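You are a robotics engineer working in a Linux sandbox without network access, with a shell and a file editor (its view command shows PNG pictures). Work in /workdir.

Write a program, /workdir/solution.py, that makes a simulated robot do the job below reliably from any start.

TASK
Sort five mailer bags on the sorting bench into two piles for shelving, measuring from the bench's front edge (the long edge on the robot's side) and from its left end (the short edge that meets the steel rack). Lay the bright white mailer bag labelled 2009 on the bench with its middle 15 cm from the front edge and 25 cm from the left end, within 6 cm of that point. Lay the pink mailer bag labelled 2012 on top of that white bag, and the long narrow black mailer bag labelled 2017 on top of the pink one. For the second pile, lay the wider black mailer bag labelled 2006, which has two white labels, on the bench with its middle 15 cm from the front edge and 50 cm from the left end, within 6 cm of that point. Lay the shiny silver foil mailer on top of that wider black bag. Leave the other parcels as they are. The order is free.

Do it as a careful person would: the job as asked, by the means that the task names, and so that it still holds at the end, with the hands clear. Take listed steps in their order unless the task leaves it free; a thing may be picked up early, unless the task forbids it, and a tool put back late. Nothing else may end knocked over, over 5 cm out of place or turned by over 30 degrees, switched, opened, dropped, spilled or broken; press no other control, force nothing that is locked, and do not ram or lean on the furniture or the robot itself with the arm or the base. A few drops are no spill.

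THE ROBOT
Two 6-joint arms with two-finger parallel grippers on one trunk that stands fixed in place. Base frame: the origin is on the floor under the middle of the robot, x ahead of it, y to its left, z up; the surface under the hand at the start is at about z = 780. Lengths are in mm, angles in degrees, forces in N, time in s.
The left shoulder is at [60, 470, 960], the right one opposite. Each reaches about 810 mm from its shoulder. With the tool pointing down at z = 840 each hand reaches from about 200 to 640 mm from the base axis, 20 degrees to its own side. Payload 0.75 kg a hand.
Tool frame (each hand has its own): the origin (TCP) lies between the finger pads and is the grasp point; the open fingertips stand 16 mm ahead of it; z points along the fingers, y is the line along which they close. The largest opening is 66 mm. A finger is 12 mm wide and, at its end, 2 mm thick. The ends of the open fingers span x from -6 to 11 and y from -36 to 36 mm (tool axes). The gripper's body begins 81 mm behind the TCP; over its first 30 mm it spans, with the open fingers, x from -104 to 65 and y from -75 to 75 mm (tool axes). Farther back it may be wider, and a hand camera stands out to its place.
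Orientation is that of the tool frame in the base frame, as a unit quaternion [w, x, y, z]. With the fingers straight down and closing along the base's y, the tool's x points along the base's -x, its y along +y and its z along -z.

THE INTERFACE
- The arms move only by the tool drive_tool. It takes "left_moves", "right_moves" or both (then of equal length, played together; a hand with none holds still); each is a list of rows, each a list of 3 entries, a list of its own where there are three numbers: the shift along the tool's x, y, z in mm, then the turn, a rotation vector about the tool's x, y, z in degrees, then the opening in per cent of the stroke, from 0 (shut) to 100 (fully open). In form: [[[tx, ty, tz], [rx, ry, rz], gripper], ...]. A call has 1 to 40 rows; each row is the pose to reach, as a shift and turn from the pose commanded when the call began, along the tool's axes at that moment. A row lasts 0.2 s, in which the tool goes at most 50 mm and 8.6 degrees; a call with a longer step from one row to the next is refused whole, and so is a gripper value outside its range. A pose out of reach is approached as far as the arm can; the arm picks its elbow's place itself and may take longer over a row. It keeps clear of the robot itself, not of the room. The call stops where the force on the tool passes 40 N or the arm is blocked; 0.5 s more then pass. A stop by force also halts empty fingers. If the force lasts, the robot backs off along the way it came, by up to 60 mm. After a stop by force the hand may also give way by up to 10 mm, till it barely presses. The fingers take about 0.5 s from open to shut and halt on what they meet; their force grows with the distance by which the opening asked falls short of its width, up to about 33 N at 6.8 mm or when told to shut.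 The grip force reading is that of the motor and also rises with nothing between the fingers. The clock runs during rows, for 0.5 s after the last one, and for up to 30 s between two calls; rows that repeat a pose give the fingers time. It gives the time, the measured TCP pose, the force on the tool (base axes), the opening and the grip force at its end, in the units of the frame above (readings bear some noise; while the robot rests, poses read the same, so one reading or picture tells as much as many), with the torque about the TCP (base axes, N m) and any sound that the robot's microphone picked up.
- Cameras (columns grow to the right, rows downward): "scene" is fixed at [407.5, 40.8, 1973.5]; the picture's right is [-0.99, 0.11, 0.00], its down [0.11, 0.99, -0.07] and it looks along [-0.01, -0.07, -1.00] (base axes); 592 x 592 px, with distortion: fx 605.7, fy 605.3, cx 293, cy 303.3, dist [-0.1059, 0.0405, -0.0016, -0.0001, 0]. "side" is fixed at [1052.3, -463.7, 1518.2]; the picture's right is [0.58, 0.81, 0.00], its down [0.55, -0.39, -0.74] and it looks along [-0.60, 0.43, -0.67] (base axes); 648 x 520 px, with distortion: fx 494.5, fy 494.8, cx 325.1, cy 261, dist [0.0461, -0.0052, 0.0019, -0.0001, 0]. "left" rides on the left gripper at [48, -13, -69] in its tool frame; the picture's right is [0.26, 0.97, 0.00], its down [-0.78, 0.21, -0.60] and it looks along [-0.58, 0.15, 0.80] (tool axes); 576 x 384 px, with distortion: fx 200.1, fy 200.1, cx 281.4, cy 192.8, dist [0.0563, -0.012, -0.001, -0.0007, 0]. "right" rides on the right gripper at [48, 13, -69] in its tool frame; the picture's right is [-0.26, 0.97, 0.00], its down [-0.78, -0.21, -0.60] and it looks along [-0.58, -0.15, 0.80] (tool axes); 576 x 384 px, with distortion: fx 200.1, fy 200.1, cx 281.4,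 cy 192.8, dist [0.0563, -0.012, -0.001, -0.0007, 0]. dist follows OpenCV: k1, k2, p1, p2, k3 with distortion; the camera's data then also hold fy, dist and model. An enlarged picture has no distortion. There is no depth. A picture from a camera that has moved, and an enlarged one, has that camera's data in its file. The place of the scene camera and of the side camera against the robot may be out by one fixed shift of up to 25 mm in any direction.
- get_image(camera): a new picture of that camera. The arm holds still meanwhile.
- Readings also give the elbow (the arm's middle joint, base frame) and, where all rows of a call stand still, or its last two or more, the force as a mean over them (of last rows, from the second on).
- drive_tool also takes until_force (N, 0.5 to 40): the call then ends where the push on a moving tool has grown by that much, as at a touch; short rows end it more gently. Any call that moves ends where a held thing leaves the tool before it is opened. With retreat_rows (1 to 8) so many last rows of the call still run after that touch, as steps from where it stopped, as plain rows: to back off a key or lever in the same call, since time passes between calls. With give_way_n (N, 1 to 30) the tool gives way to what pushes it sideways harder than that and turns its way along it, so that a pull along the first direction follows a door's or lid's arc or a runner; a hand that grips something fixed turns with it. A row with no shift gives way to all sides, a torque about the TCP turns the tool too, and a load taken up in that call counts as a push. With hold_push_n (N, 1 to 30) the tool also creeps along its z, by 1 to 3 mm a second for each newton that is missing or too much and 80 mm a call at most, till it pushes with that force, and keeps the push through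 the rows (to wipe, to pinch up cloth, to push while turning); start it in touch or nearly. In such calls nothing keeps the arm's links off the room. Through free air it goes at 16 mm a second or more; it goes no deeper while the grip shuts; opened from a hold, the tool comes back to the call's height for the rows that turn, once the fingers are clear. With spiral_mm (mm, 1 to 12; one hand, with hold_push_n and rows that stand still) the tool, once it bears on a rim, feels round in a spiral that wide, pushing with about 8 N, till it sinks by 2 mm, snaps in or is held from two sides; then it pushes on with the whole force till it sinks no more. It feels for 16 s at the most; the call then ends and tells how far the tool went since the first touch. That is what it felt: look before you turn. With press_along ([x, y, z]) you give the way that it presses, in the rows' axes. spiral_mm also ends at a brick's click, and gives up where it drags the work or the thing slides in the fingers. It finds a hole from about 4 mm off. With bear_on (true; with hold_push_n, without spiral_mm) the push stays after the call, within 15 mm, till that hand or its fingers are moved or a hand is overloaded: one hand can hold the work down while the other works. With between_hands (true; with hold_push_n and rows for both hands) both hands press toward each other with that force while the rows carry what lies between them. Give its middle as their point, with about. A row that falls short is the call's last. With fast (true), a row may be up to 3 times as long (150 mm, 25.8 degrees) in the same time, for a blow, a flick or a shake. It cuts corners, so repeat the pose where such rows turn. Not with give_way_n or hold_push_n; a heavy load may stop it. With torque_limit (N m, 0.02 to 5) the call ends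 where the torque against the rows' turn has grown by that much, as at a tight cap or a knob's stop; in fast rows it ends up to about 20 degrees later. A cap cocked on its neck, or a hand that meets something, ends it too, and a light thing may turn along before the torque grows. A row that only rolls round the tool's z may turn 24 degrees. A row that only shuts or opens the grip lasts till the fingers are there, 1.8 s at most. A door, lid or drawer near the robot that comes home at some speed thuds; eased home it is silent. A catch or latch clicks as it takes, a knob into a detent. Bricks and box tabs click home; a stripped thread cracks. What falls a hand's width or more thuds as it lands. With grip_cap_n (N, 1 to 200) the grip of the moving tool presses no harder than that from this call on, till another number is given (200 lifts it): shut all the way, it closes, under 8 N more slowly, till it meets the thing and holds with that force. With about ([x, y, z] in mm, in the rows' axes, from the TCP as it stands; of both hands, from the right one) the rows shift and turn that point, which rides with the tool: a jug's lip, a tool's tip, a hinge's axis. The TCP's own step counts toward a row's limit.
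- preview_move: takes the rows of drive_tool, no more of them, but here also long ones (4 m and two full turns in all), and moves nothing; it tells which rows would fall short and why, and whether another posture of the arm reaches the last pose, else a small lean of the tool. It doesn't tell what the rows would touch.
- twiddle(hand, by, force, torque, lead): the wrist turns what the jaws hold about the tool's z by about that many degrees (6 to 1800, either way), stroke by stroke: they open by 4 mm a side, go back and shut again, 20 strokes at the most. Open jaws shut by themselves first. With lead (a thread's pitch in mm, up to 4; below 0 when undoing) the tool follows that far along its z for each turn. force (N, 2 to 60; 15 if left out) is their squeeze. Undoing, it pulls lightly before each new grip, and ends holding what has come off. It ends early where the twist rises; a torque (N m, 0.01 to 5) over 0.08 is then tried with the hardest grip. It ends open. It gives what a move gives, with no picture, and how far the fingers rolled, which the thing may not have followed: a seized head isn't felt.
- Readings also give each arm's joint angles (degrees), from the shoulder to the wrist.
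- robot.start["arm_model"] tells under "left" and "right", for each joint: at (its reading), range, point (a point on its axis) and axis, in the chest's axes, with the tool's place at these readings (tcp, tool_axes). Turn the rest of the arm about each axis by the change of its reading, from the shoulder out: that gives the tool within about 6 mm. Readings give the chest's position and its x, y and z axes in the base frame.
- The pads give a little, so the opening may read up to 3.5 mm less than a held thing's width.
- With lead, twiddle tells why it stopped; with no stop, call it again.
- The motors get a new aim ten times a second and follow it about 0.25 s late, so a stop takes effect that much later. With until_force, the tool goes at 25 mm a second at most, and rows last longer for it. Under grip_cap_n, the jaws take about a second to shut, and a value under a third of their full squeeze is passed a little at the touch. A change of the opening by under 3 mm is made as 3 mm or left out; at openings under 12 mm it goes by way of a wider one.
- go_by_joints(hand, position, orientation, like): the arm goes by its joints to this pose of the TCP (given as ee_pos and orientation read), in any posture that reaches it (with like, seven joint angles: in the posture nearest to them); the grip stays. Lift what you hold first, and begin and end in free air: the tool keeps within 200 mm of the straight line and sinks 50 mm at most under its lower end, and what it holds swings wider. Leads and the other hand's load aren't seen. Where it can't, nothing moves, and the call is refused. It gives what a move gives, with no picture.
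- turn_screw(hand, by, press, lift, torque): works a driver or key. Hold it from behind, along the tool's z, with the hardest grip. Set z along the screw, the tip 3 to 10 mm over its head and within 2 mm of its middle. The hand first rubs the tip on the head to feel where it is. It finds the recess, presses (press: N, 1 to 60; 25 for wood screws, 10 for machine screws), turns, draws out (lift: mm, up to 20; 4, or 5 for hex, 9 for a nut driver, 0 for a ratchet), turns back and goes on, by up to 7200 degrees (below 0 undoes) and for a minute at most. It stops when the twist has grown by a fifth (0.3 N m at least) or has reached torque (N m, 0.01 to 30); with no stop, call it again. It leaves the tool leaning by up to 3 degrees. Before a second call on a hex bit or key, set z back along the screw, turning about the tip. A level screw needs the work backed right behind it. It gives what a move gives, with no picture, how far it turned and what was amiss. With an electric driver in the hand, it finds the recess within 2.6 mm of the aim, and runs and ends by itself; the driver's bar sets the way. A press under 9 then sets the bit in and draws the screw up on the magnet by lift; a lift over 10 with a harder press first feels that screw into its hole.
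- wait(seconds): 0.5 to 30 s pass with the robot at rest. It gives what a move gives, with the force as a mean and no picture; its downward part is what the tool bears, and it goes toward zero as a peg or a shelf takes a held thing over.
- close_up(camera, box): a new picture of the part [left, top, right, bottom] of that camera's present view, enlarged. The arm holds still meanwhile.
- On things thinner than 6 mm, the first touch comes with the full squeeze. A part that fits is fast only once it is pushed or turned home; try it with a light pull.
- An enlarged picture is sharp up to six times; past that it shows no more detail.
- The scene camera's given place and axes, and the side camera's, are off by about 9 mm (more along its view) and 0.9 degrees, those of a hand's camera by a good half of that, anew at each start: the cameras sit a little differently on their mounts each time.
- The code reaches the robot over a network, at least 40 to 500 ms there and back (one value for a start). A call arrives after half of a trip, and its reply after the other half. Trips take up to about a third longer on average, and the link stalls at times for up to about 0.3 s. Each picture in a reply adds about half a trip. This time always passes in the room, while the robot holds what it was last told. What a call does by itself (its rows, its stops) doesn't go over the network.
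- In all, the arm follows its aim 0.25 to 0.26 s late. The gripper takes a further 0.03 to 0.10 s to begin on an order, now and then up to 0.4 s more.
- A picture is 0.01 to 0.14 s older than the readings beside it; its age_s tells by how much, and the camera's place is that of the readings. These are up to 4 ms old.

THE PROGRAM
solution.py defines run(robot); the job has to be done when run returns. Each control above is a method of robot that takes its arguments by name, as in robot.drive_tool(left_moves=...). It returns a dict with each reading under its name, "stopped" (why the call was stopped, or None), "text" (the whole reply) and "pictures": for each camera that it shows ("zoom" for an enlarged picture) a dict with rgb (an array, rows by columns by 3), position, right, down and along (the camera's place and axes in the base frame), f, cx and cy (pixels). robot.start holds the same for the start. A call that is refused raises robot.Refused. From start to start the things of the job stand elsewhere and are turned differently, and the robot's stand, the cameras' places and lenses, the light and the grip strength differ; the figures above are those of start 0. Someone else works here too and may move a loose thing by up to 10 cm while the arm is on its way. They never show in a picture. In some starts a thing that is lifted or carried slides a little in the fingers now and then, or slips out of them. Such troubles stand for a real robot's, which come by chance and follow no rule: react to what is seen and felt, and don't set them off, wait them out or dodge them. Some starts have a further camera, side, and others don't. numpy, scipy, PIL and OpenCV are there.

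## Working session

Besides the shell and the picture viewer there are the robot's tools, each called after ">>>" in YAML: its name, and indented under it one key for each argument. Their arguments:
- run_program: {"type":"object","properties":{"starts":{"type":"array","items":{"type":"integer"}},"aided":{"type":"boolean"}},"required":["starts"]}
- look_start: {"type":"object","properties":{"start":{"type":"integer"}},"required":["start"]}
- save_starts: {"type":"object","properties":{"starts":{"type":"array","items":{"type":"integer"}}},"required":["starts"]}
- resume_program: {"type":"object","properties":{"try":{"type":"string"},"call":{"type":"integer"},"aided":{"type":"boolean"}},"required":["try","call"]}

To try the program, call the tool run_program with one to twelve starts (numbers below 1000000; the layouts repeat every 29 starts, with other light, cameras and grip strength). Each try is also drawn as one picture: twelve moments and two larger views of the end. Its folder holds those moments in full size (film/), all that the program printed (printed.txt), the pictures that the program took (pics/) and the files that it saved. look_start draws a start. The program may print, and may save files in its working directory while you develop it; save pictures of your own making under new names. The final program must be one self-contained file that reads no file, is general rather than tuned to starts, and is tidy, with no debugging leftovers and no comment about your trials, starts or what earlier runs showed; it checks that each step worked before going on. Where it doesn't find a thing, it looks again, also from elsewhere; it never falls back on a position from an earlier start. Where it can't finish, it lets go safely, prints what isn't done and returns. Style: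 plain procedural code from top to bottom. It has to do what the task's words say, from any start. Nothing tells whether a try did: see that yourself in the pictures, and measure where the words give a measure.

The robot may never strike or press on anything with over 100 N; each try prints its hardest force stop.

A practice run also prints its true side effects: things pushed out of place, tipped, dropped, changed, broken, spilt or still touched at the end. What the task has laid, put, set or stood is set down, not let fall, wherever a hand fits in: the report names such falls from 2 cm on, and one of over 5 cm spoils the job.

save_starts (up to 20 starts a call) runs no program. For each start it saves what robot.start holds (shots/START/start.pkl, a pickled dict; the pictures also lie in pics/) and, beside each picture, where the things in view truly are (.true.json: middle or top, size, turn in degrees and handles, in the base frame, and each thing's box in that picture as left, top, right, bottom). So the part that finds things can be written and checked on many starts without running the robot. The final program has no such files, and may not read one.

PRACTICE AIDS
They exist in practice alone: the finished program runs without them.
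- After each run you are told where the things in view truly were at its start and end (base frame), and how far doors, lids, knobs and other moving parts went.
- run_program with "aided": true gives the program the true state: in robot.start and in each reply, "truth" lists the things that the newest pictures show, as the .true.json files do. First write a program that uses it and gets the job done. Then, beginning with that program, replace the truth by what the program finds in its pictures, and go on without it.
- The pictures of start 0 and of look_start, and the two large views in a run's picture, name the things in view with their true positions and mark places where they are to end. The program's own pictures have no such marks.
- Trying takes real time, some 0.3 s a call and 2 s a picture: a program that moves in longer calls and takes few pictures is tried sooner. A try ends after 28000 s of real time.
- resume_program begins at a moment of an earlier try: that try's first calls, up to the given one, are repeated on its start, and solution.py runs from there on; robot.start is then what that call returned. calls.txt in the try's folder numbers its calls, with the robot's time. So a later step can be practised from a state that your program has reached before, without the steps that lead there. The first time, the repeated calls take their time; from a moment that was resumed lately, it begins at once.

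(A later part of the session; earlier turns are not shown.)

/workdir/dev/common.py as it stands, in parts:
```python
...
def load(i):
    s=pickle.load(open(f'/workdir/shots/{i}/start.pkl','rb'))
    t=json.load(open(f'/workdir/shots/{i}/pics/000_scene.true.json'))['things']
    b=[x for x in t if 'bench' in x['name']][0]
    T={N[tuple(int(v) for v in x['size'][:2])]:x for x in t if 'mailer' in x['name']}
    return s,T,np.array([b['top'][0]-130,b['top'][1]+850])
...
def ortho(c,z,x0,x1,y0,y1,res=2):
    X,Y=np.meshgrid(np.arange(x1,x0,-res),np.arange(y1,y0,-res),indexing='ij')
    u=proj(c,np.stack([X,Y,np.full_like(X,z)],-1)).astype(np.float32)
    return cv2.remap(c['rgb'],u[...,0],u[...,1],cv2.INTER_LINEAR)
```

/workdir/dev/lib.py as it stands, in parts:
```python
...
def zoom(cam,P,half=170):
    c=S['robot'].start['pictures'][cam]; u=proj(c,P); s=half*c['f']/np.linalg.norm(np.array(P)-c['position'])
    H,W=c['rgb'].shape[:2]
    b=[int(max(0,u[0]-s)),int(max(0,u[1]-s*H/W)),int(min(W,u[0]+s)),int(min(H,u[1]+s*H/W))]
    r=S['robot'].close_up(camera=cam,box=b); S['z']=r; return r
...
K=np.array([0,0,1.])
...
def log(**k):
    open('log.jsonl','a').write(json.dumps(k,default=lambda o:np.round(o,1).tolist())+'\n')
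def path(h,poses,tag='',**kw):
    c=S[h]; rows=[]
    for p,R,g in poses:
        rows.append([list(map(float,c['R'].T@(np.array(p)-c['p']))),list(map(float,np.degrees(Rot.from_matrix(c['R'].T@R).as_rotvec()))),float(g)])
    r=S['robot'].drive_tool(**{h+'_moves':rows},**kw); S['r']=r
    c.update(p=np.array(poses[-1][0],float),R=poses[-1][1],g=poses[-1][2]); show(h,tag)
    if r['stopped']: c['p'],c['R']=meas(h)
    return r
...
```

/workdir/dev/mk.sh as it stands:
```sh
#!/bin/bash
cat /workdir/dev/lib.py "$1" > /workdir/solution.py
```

View /workdir/start0/pics/000_right.png

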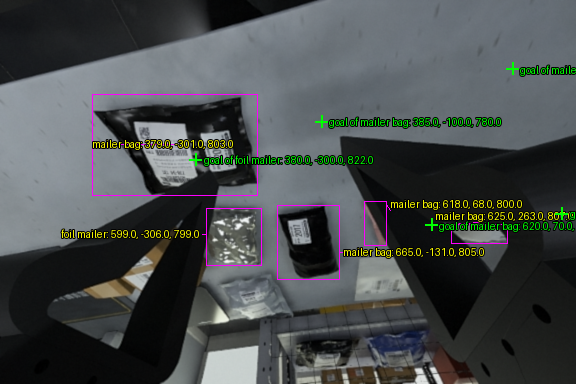

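```bash
cd /workdir; python3 - <<'E'
import sys; sys.path.insert(0,'dev')
from common import *
s,T,c0=load(0)
for k,v in s['arm_model']['left'].items(): print(k,v)
print(s['pictures']['scene'].keys(), s['pictures']['left'].keys())
print(s['pictures']['scene']['position'],s['pictures']['scene']['right'])
E
cat > /tmp/o.py <<'E'
import sys; sys.path.insert(0,'/workdir/dev')
from common import *
ims=[]
for i in range(12,40):
    s,T,c0=load(i); c=s['pictures']['scene']
    im=ortho(c,780,100,1050,-100,620,3.4).copy()
    im=(255*(im/255.)**0.8).astype(np.uint8)
    cv2.putText(im,str(i),(5,20),0,0.7,(255,255,0),2)
    cv2.drawMarker(im,(int((620-c0[1])/3.4),int((1050-c0[0])/3.4)),(255,0,0),cv2.MARKER_CROSS,8)
    ims.append(im)
cv2.imwrite('/workdir/dev/m.png',np.vstack([np.hstack(ims[i:i+7]) for i in range(0,28,7)])[:,:,::-1])
E
python3 /tmp/o.py
```

```text
at [-39.3, 2.69, 0.0, 83.52, -0.05, 96.02, -39.33]
range [[-175.0, 175.0], [-104.0, 70.0], [0.0, 0.0], [2.0, 178.0], [-175.0, 175.0], [-105.0, 126.0], [-175.0, 175.0]]
point [[60.0, 470.0, -48.0], [60.0, 470.0, 0.0], [60.0, 470.0, 0.0], [116.9, 516.6, 296.9], [271.4, 643.0, 310.1], [348.6, 706.2, 316.7], [345.4, 703.7, 212.0]]
axis [[0.0, 0.0, -1.0], [-0.6333, 0.7739, 0.0], [0.0, 0.0, 0.0], [-0.6333, 0.7739, 0.0], [-0.7722, -0.632, -0.066], [-0.6334, 0.7738, 0.0009], [0.0307, 0.024, 0.9992]]
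slides [False, False, False, False, False, False, False]
tcp [342.5, 701.4, 117.1]
tool_axes [[-0.9996, 0.0001, 0.0299], [-0.0006, 0.9997, -0.024], [-0.0299, -0.024, -0.9993]]
dict_keys(['position', 'right', 'down', 'along', 'f', 'cx', 'cy', 'fy', 'dist', 'model', 'age_s', 'rgb']) dict_keys(['position', 'right', 'down', 'along', 'f', 'cx', 'cy', 'fy', 'dist', 'model', 'age_s', 'rgb'])
[ 407.5   40.8 1973.5] [-1.   0.1  0. ]
```

View /workdir/dev/m.png

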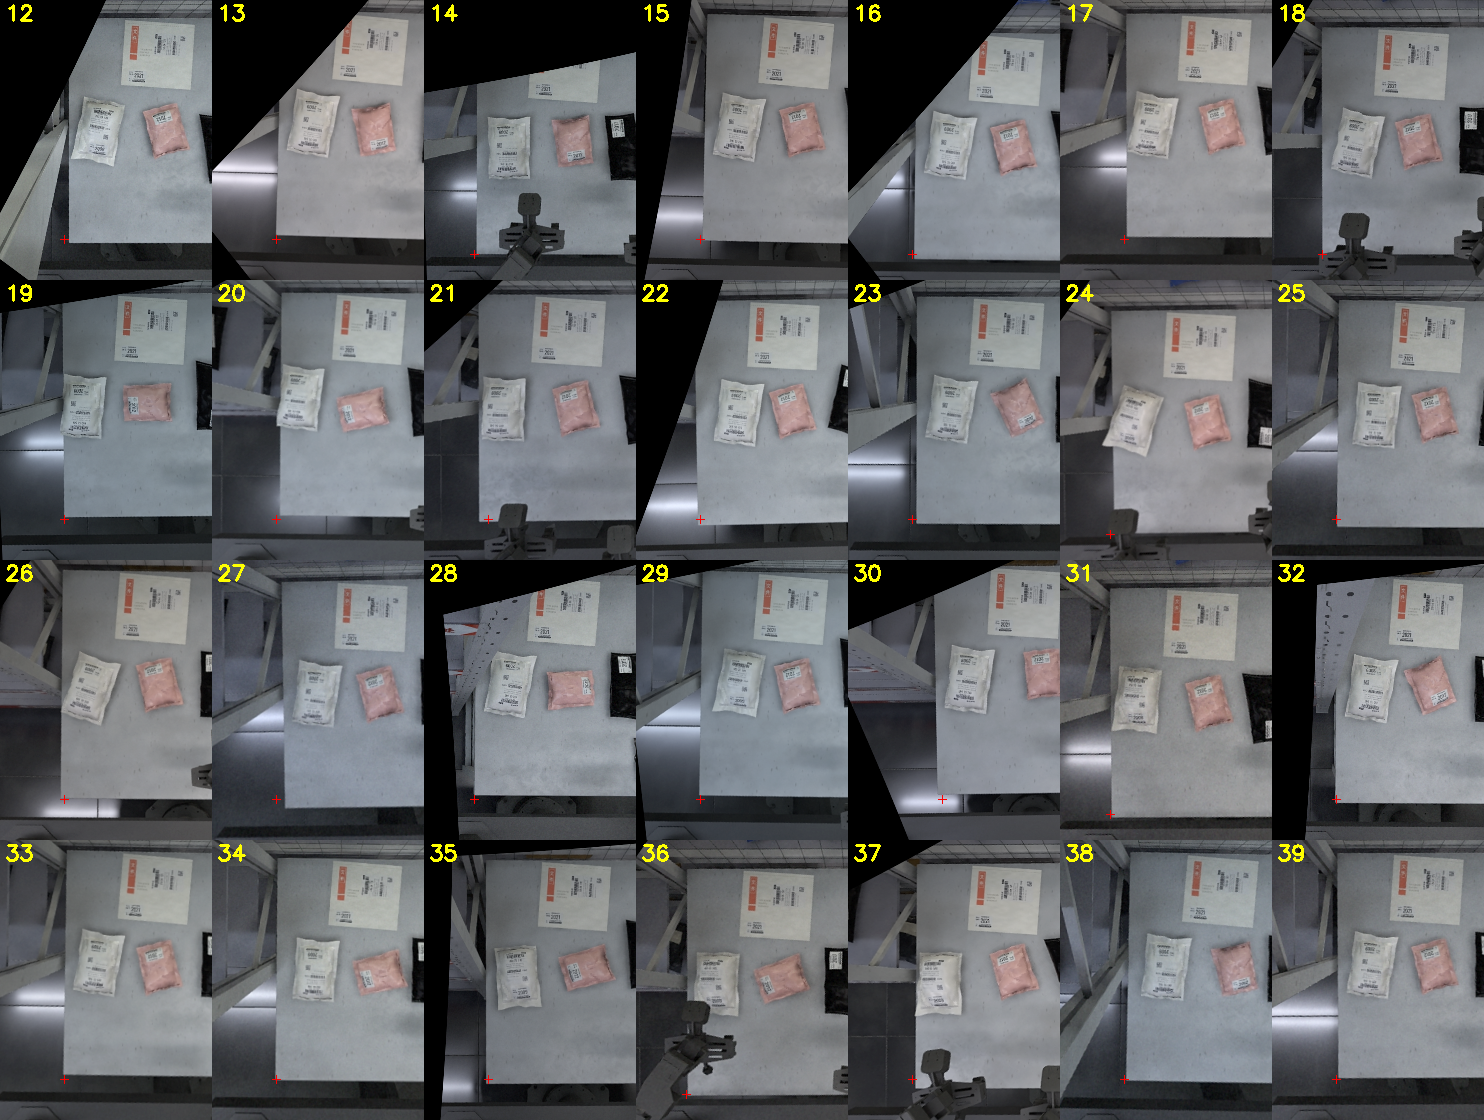

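```bash
cd /workdir; cat > dev/v1.py <<'E'
import numpy as np, cv2
BENCH_Z=780.; CELL=3.; 
GRID=np.stack(np.meshgrid(np.arange(60,1000,CELL),np.arange(-700,700,CELL),indexing='ij'),-1)
def project(c,P):
    d=np.asarray(P,float)-c['position']; z=np.maximum(d@c['along'],1.); x=d@c['right']/z; y=d@c['down']/z
    ok=x*x+y*y<3.2
    if 'dist' in c:
        k1,k2,p1,p2,k3=c['dist'];r2=np.minimum(x*x+y*y,3.2);k=1+k1*r2+k2*r2*r2+k3*r2**3
        x,y=x*k+2*p1*x*y+p2*(r2+2*x*x),y*k+p1*(r2+2*y*y)+2*p2*x*y
    return np.stack([c['f']*x+c['cx'],c.get('fy',c['f'])*y+c['cy']],-1)
def top_view(c,z):
    u=project(c,np.dstack([GRID,np.full(GRID.shape[:2],z)])).astype(np.float32)
    h,w=c['rgb'].shape[:2]
    seen=(u[...,0]>1)&(u[...,0]<w-2)&(u[...,1]>1)&(u[...,1]<h-2)
    rgb=cv2.GaussianBlur(c['rgb'].astype(np.float32),(0,0),0.6)
    return cv2.remap(rgb,u[...,0],u[...,1],cv2.INTER_LINEAR,borderMode=cv2.BORDER_REPLICATE),seen
def blur(a,mm): return cv2.GaussianBlur(a.astype(np.float32),(0,0),mm/CELL)
def sample(a,P):
    ij=((P-GRID[0,0])/CELL).astype(np.float32)
    return cv2.remap(a.astype(np.float32),ij[...,1],ij[...,0],cv2.INTER_LINEAR)
def unit(deg): return np.array([np.cos(np.radians(deg)),np.sin(np.radians(deg))])
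def find_bench(c):
    rgb,seen=top_view(c,BENCH_Z)
    L=np.log(rgb.mean(-1)+4)
    core=seen&(np.abs(GRID[...,0]-520)<220)&(np.abs(GRID[...,1])<280)
    L=L-np.percentile(L[core],60)
    def edge(origin,inward,along,offsets,span):
        P=origin+offsets[:,None,None]*inward+span[None,:,None]*along
        a=sample(L,P+6*inward); b=sample(L,P-6*inward); ok=sample(seen,P)>0.99
        deep=np.maximum(np.abs(sample(L,P+15*inward)),np.abs(a))
        s=(np.clip(np.abs(a-b)/0.25,0,1)*0.7+0.3*np.clip((a-b)/0.8,0,1))*np.clip((0.6-deep)/0.3,0,1)*ok*np.where(a>b,1,0.5)
        s=s.mean(1); s=cv2.GaussianBlur(s[:,None].astype(np.float32),(0,0),2)[:,0]
        return float(s.max()),float(offsets[s.argmax()])
    sf,off,ang=max(edge(np.zeros(2),unit(a),unit(a+90),np.arange(100,400,1.),np.arange(-450,300,4.))+(a,) for a in np.arange(-12,12.1,0.5))
    front=off*unit(ang)
    sl,o2,a2=max(edge(front,-unit(ang+a+90),unit(ang+a),np.arange(-650,-150,1.),np.arange(10,500,4.))+(a,) for a in np.arange(-1.5,1.6,0.5))
    return front-o2*unit(ang+90),ang,sf,sl,a2
E
cat > /tmp/t.py <<'E'
import sys; sys.path.insert(0,'/workdir/dev')
from common import *
from v1 import *
for i in range(40):
    s,T,c0=load(i); c=s['pictures']['scene']
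    p,ang,sf,sl,a2=find_bench(c)
    p2,ang2,sf2,sl2,a22=find_bench(s['pictures']['side'])
    print(i,p-c0,ang,a2,f'{sf:.2f} {sl:.2f}','   side',p2-c0,ang2,f'{sf2:.2f} {sl2:.2f}')
E
time python3 /tmp/t.py
```

```text
0 [-2.6  8. ] 0.5 -0.5 0.68 0.88    side [ 11.8 -12.2] -1.0 1.00 0.93
1 [-13.8   0.9] 1.5 -0.5 0.98 0.91    side [-0.4 -0. ] -0.5 1.00 0.90
2 [-2. 11.] 0.0 -1.5 0.73 0.50    side [-8.  9.] 0.0 0.99 0.82
3 [  1.2 -44.1] -1.0 1.5 0.87 0.51    side [-9.4 14. ] -0.5 1.00 0.91
4 [16.2 10.7] -1.0 -0.5 0.89 0.72    side [ 33. -16.] 0.0 0.90 0.31
5 [-3.5 -1. ] 0.5 -0.5 0.92 0.72    side [8.5 2.9] -0.5 1.00 0.89
6 [ 9. 10.] 0.0 0.0 0.76 0.88    side [  5.7 -19.9] 0.5 1.00 0.65
7 [-22.9  -6.6] 0.5 -0.5 0.78 0.65    side [ 12. -36.] 0.0 0.88 0.42
8 [ 6. -3.] 0.0 -0.5 0.84 0.69    side [-12.6  17. ] 0.5 0.77 0.86
9 [  9.8 -13.2] -1.0 0.0 0.99 0.93    side [7. 3.] 0.0 0.66 0.85
10 [10.2 -5.7] 1.0 0.0 0.84 0.94    side [ 16.3 -18.2] -0.5 0.85 0.83
11 [  2.8 -31.9] 0.5 -0.5 0.94 0.90    side [-21.7  21.9] 0.5 1.00 0.81
12 [ -5.6 -14. ] -0.5 0.5 0.90 0.91    side [25. -7.] 0.0 1.00 0.77
13 [17.6  2.5] -1.5 0.0 0.84 0.71    side [ 6. -9.] 0.0 0.88 0.91
14 [ 1. -6.] 0.0 -0.5 0.52 0.73    side [19.  12.2] -0.5 0.91 0.75
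15 [-1.1 -4. ] -1.0 -0.5 0.93 0.73    side [-25.  17.] 0.0 1.00 0.92
16 [-13.6  -5.5] -0.5 0.0 0.93 0.89    side [  1.7 -16.2] -1.0 0.99 0.85
17 [11. -6.] 0.0 0.0 1.00 0.58    side [ 16.4 -10.2] -0.5 1.00 0.39
18 [8.9 0.3] -0.5 0.5 0.60 0.95    side [-8.3 44.6] 0.5 1.00 0.82
19 [10.5  2.2] 0.5 0.0 0.90 0.67    side [14. -7.] 0.0 1.00 0.64
20 [15.4 -6.2] -0.5 -0.5 0.68 0.86    side [1. 8.] 0.0 1.00 0.73
21 [-3.8 35. ] 0.5 -1.5 0.90 0.85    side [-17.7  28.9] 0.5 0.91 0.67
22 [-17.7  11.8] 1.5 -1.0 0.72 0.72    side [ 21. -16.] 0.0 1.00 0.75
23 [-12. -10.] 0.0 -0.5 0.92 0.92    side [-8. 16.] 0.0 0.84 0.87
24 [ 7.2 -9.3] 0.5 -0.5 0.72 0.62    side [  5. -14.] 0.0 0.77 0.73
25 [-24.   2.] 0.0 -1.0 0.90 0.74    side [10. 29.] 0.0 0.83 0.87
26 [ 7.6 16.9] -0.5 -0.5 0.75 0.89    side [  0.3 -19. ] -0.5 1.00 0.69
27 [-27.5 -26.3] 1.0 -0.5 0.71 0.71    side [ 7.4 -9.1] -0.5 0.84 0.85
28 [16.  1.] 0.0 -0.5 0.69 0.71    side [12. -8.] 0.0 0.71 0.36
29 [19.1  5.6] -1.0 0.0 0.91 0.62    side [-4.5  2. ] -0.5 1.00 0.89
30 [18.5 18.5] 1.0 -0.5 0.77 0.88    side [7. 1.] 0.0 0.99 0.77
31 [-9.9 -3.5] 0.5 -1.5 0.72 0.50    side [-10.7 -20.5] 0.5 0.99 0.77
32 [-7.4  7. ] -0.5 0.0 0.75 0.77    side [ -7. -10.] 0.0 1.00 0.89
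33 [22.1  5.6] -1.0 0.0 0.99 0.65    side [13.5 -0.2] -0.5 1.00 0.89
34 [0.6 7. ] -0.5 -0.5 0.72 0.72    side [4.6 7.9] -0.5 0.82 0.87
35 [-12.6  10. ] 0.5 -0.5 0.81 0.90    side [  7. -20.] 0.0 0.87 0.49
36 [-3.9 -7.4] 0.5 0.0 0.73 0.39    side [-4. 10.] 0.0 0.80 0.54
37 [-27.  -5.] 0.0 -1.5 0.68 0.90    side [  2.3 -20.1] -0.5 1.00 0.67
38 [-1.1 -5. ] -1.0 0.0 1.00 0.91    side [-3.4  7. ] -0.5 1.00 0.84
39 [ 7.6 -3.9] 0.5 -0.5 0.79 0.80    side [-24.   3.] 0.0 1.00 0.90
real	0m33.420s
user	0m32.874s
sys	0m0.718s
```

```bash
cd /workdir; cat >> dev/v1.py <<'E'
SEAM=16.
def features(c,corner,ang,hidden=None):
    rgb,seen=top_view(c,BENCH_Z+SEAM)
    if hidden is not None: seen&=~hidden
    rel=GRID-corner
    on=(rel@unit(ang)>10)&(rel@unit(ang)<720)&(rel@unit(ang+90)<-10)
    def chan(rgb):
        g=np.log(rgb+4); return np.dstack([g.mean(-1),g[...,0]-g[...,1],(g[...,0]+g[...,1])/2-g[...,2]])
    F=chan(rgb); 
    rough=np.sqrt(blur((F[...,0]-blur(F[...,0],6))**2,8))
    Fs=blur(F,4)
    plain=seen&on&(rough<np.percentile(rough[seen&on],45))
    x,y=(GRID[...,0]-550)/400,GRID[...,1]/600
    B=np.dstack([x*0+1,x,y,x*x,x*y,y*y])
    med=np.median(Fs[plain],0); model=np.zeros_like(F)+med
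    for tol in(0.3,0.15,0.1,0.07):
        d=Fs-model; good=plain&(np.abs(d[...,0])<tol)&(np.abs(d[...,1:]).max(-1)<0.03)
        A=B[good]; co=np.linalg.solve(A.T@A+np.diag([0,1,1,1,1,1.])*20,A.T@Fs[good]); model=B@co
    return F-model,rough,seen,on,rgb
E
cat > /tmp/t.py <<'E'
import sys; sys.path.insert(0,'/workdir/dev')
from common import *
from v1 import *
import pickle
DIM={'white':(212,152,83),'pink':(165,132,103),'long':(230,108,0),'wide':(202,162,87),'foil':(190,118,0)}
ims=[];C={}
for i in range(40):
    s,T,c0=load(i); c=s['pictures']['scene']
    p,ang,sf,sl,a2=find_bench(c); C[i]=(p,ang)
    F,rough,seen,on,rgb=features(c,p,ang); Fs=blur(F,4)
    o=f'{i:2d} lum{np.median(rgb[on&seen]):4.0f} '
    for n in('white','pink','long','foil'):
        ce=np.array(T[n]['centre'][:2])+p-c0; m=np.linalg.norm(GRID-ce,axis=-1)<45
        if n=='white': m=(np.abs(GRID[...,0]-ce[0])<90)&(np.abs(GRID[...,1]-ce[1])<60)
        v=np.median(Fs[m],0); o+=f'{n} {v[0]:5.2f} {v[1]:5.2f} {v[2]:5.2f} r{np.median(rough[m]):.2f} | '
    m=np.linalg.norm(GRID-(p+[130,-200]),axis=-1)<100
    v=Fs[m].std(0); o+=f'bench sd {v[0]:.3f} {v[1]:.3f} {v[2]:.3f} r{np.median(rough[m]):.3f}'
    if i%2==0: print(o)
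    if i in(2,3,24,28,36,38):
        ims.append(np.hstack([np.clip(128+k*Fs[::-1,::-1,j],0,255) for j,k in((0,300),(2,1000))]+[np.clip(rough[::-1,::-1]*1500,0,255)]))
pickle.dump(C,open('/workdir/dev/corners.pkl','wb'))
cv2.imwrite('/workdir/dev/m.png',np.vstack(ims[:4]))
E
python3 /tmp/t.py
```

```text
 0 lum 114 white  0.27  0.02  0.04 r0.07 | pink  0.10  0.29  0.20 r0.03 | long -2.47  0.04 -0.01 r0.24 | foil -0.36  0.02  0.11 r0.16 | bench sd 0.019 0.002 0.003 r0.005
 2 lum 113 white  0.24  0.02  0.05 r0.06 | pink  0.09  0.28  0.19 r0.03 | long -2.44  0.03 -0.03 r0.24 | foil -0.24  0.02  0.08 r0.18 | bench sd 0.019 0.004 0.005 r0.012
 4 lum 128 white  0.25  0.02  0.05 r0.07 | pink  0.09  0.28  0.19 r0.04 | long -2.63  0.01 -0.03 r0.25 | foil -0.32  0.02  0.08 r0.18 | bench sd 0.021 0.004 0.004 r0.010
 6 lum 124 white  0.27  0.02  0.04 r0.07 | pink  0.10  0.28  0.19 r0.03 | long -2.48  0.03 -0.04 r0.23 | foil -0.29  0.02  0.10 r0.18 | bench sd 0.018 0.003 0.003 r0.008
 8 lum 150 white  0.24  0.02  0.04 r0.05 | pink  0.10  0.27  0.20 r0.03 | long -2.36  0.01 -0.05 r0.22 | foil -0.28  0.02  0.10 r0.15 | bench sd 0.021 0.003 0.004 r0.007
10 lum 134 white  0.21  0.02  0.04 r0.08 | pink  0.03  0.26  0.19 r0.03 | long -2.35  0.01  0.01 r0.25 | foil -0.36  0.02  0.09 r0.16 | bench sd 0.021 0.003 0.003 r0.007
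12 lum 136 white  0.19  0.02  0.03 r0.08 | pink  0.05  0.27  0.18 r0.03 | long -2.61  0.00 -0.07 r0.24 | foil -0.29  0.02  0.09 r0.19 | bench sd 0.022 0.004 0.004 r0.011
14 lum 112 white  0.22  0.02  0.06 r0.09 | pink  0.11  0.27  0.19 r0.03 | long -2.63  0.01  0.00 r0.24 | foil -0.23  0.02  0.09 r0.22 | bench sd 0.650 0.013 0.037 r0.192
16 lum 127 white  0.18  0.02  0.05 r0.07 | pink  0.05  0.27  0.18 r0.03 | long -2.57  0.02 -0.04 r0.20 | foil -0.24  0.02  0.08 r0.18 | bench sd 0.020 0.002 0.003 r0.005
18 lum 112 white  0.28  0.02  0.06 r0.07 | pink  0.11  0.27  0.19 r0.03 | long -2.63  0.02 -0.01 r0.20 | foil -0.34  0.02  0.10 r0.17 | bench sd 0.371 0.010 0.034 r0.009
20 lum 137 white  0.25  0.03  0.06 r0.07 | pink  0.10  0.27  0.20 r0.03 | long -2.46  0.01 -0.05 r0.20 | foil -0.35  0.02  0.11 r0.12 | bench sd 0.016 0.003 0.004 r0.005
22 lum 136 white  0.24  0.02  0.05 r0.08 | pink  0.08  0.28  0.20 r0.03 | long -2.48  0.02 -0.00 r0.22 | foil -0.28  0.02  0.08 r0.18 | bench sd 0.015 0.003 0.003 r0.006
24 lum 131 white  0.22  0.02  0.05 r0.05 | pink  0.06  0.27  0.20 r0.03 | long -2.53  0.04 -0.02 r0.20 | foil -0.27  0.02  0.08 r0.17 | bench sd 0.043 0.004 0.006 r0.007
26 lum 121 white  0.27  0.02  0.04 r0.07 | pink  0.10  0.28  0.19 r0.03 | long -2.62  0.04  0.01 r0.16 | foil -0.29  0.02  0.09 r0.17 | bench sd 0.017 0.003 0.004 r0.005
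28 lum 126 white  0.19  0.02  0.04 r0.09 | pink  0.06  0.28  0.20 r0.03 | long -2.44 -0.01  0.01 r0.25 | foil -0.37  0.02  0.12 r0.10 | bench sd 0.027 0.004 0.004 r0.013
30 lum 120 white  0.24  0.02  0.05 r0.08 | pink  0.08  0.29  0.20 r0.03 | long -2.57  0.03 -0.00 r0.15 | foil -0.32  0.02  0.10 r0.16 | bench sd 0.014 0.002 0.003 r0.005
32 lum 132 white  0.20  0.02  0.04 r0.08 | pink  0.08  0.27  0.18 r0.03 | long -2.57  0.02 -0.01 r0.21 | foil -0.32  0.02  0.09 r0.16 | bench sd 0.023 0.004 0.004 r0.011
34 lum 133 white  0.21  0.02  0.05 r0.06 | pink  0.04  0.26  0.19 r0.03 | long -2.51  0.01  0.00 r0.25 | foil -0.21  0.02  0.08 r0.17 | bench sd 0.018 0.004 0.004 r0.007
36 lum 112 white  0.27  0.02  0.04 r0.06 | pink  0.08  0.28  0.20 r0.03 | long -2.52  0.01  0.02 r0.18 | foil -0.29  0.02  0.09 r0.18 | bench sd 0.371 0.008 0.013 r0.010
38 lum 125 white  0.19  0.02  0.05 r0.05 | pink  0.05  0.27  0.18 r0.03 | long -2.49  0.01 -0.03 r0.22 | foil -0.34  0.02  0.07 r0.15 | bench sd 0.019 0.005 0.004 r0.008[ WARN:0@21.295] global loadsave.cpp:1063 imwrite_ Unsupported depth image for selected encoder is fallbacked to CV_8U.
```

View /workdir/dev/m.png

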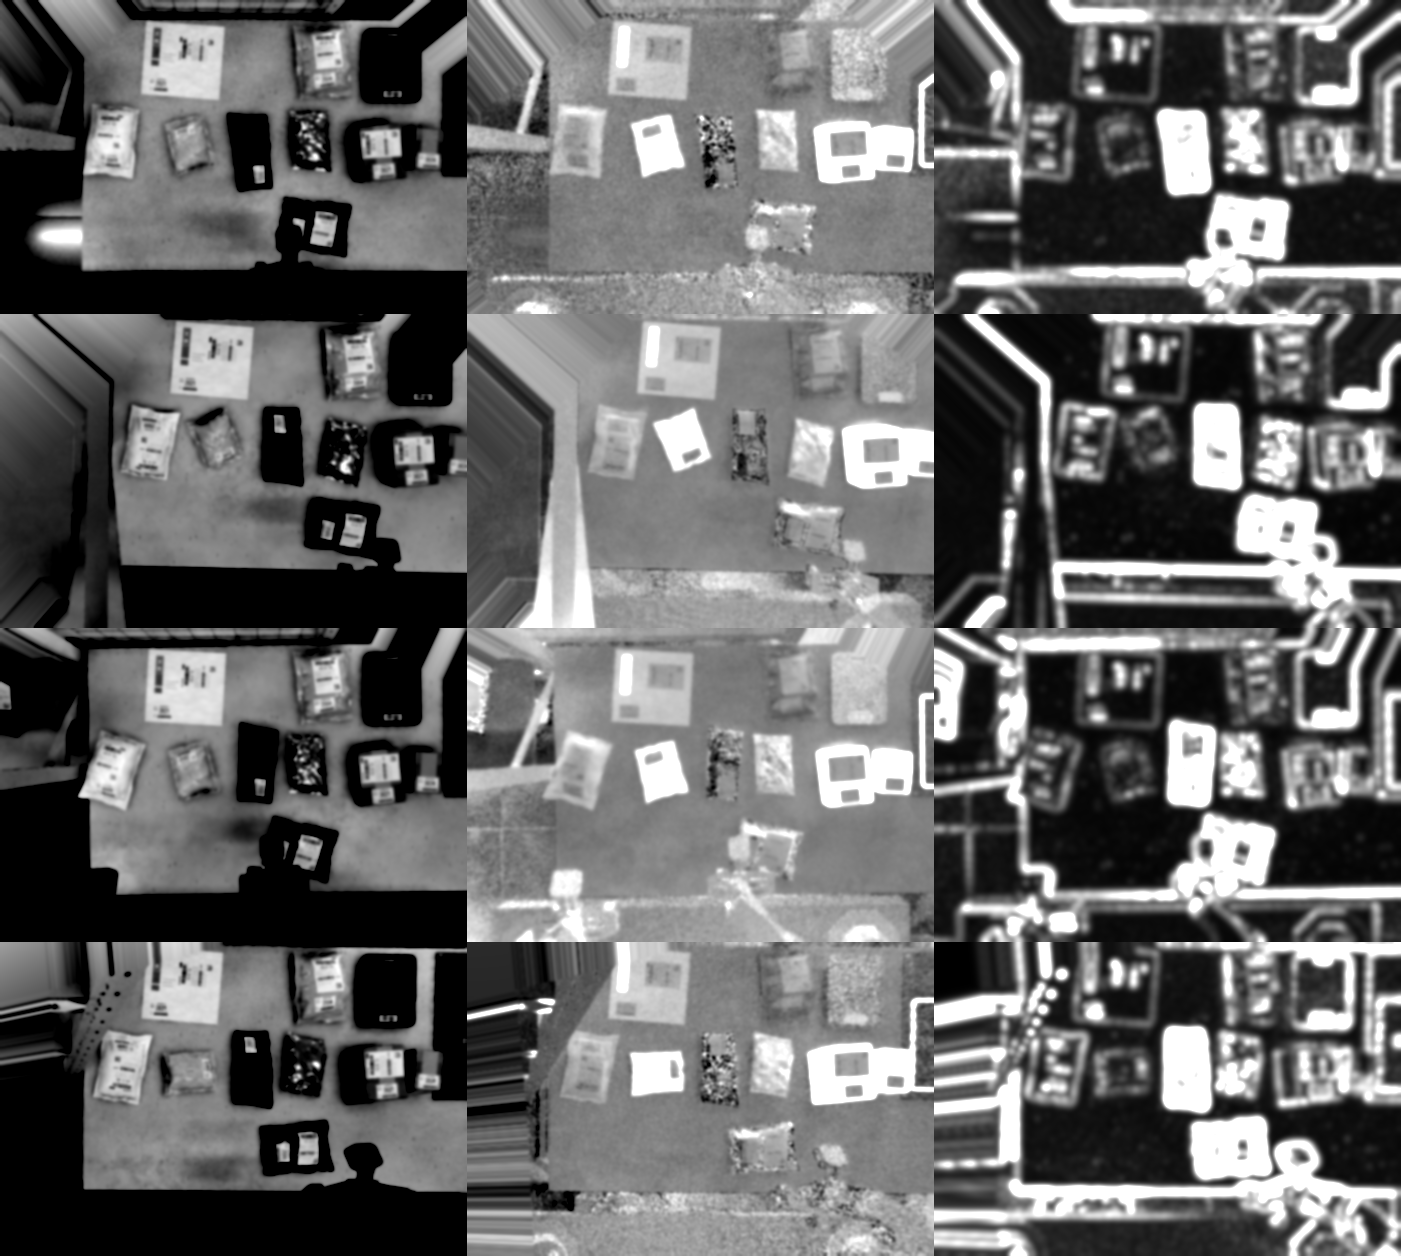

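```bash
cd /workdir; cat >> dev/v1.py <<'E'
def ramp(a,lo,hi): return np.clip((a-lo)/(hi-lo),0,1)
def classes(F,rough):
    l=blur(F[...,0],2); a=blur(F[...,1],3); b=blur(F[...,2],3); ls=blur(F[...,0],8)
    left=np.ones(l.shape,np.float32); K={}
    def take(name,p):
        K[name]=left*p; left[...]=left-K[name]
    take('black',ramp(l,-0.95,-1.35))
    take('card',np.maximum(ramp(b-a,0.08,0.16)*ramp(a,0.12,0.2),ramp(a,0.5,0.6)))
    take('pink',ramp(a,0.10,0.18))
    take('foil',ramp(b,0.035,0.06)*np.maximum(ramp(ls,0.02,-0.12),ramp(b,0.07,0.1))*ramp(rough,0.03,0.06))
    take('white',ramp(b,0.015,0.035)*ramp(l,-0.45,-0.25))
    take('label',ramp(l,0.08,0.16))
    take('bench',ramp(l,-0.6,-0.3)*ramp(rough*0+np.abs(b),0.05,0.03))
    K['other']=left
    return K
E
cat > /tmp/t.py <<'E'
import sys; sys.path.insert(0,'/workdir/dev')
from common import *
from v1 import *
import pickle
C=pickle.load(open('/workdir/dev/corners.pkl','rb'))
COL=dict(black=(0,0,0),card=(150,90,0),pink=(255,100,200),foil=(0,200,0),white=(255,255,255),label=(255,255,0),bench=(110,110,140),other=(255,0,0))
ims=[]
for i in (2,3,24,28,36,38):
    s,T,c0=load(i); c=s['pictures']['scene']
    p,ang=C[i]
    F,rough,seen,on,rgb=features(c,p,ang); K=classes(F,rough)
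    ims.append(sum(K[k][...,None]*np.array(COL[k]) for k in K)[::-1,::-1]*seen[::-1,::-1,None])
im=np.vstack([np.hstack(ims[i:i+3]) for i in (0,3)])
cv2.imwrite('/workdir/dev/m.png',cv2.resize(im[:,:,::-1].astype(np.uint8),None,fx=1.3,fy=1.3))
E
python3 /tmp/t.py; ls runs/00[3-8]*/pics/*scene.png
```

```text
runs/003_start0/pics/000_scene.png
runs/004_start0/pics/000_scene.png
runs/005_start0/pics/000_scene.png
runs/006_start0/pics/000_scene.png
runs/006_start0/pics/112_scene.png
runs/007_start0/pics/000_scene.png
runs/008_start10/pics/000_scene.png
runs/008_start13/pics/000_scene.png
runs/008_start3/pics/000_scene.png
runs/008_start4/pics/000_scene.png
```

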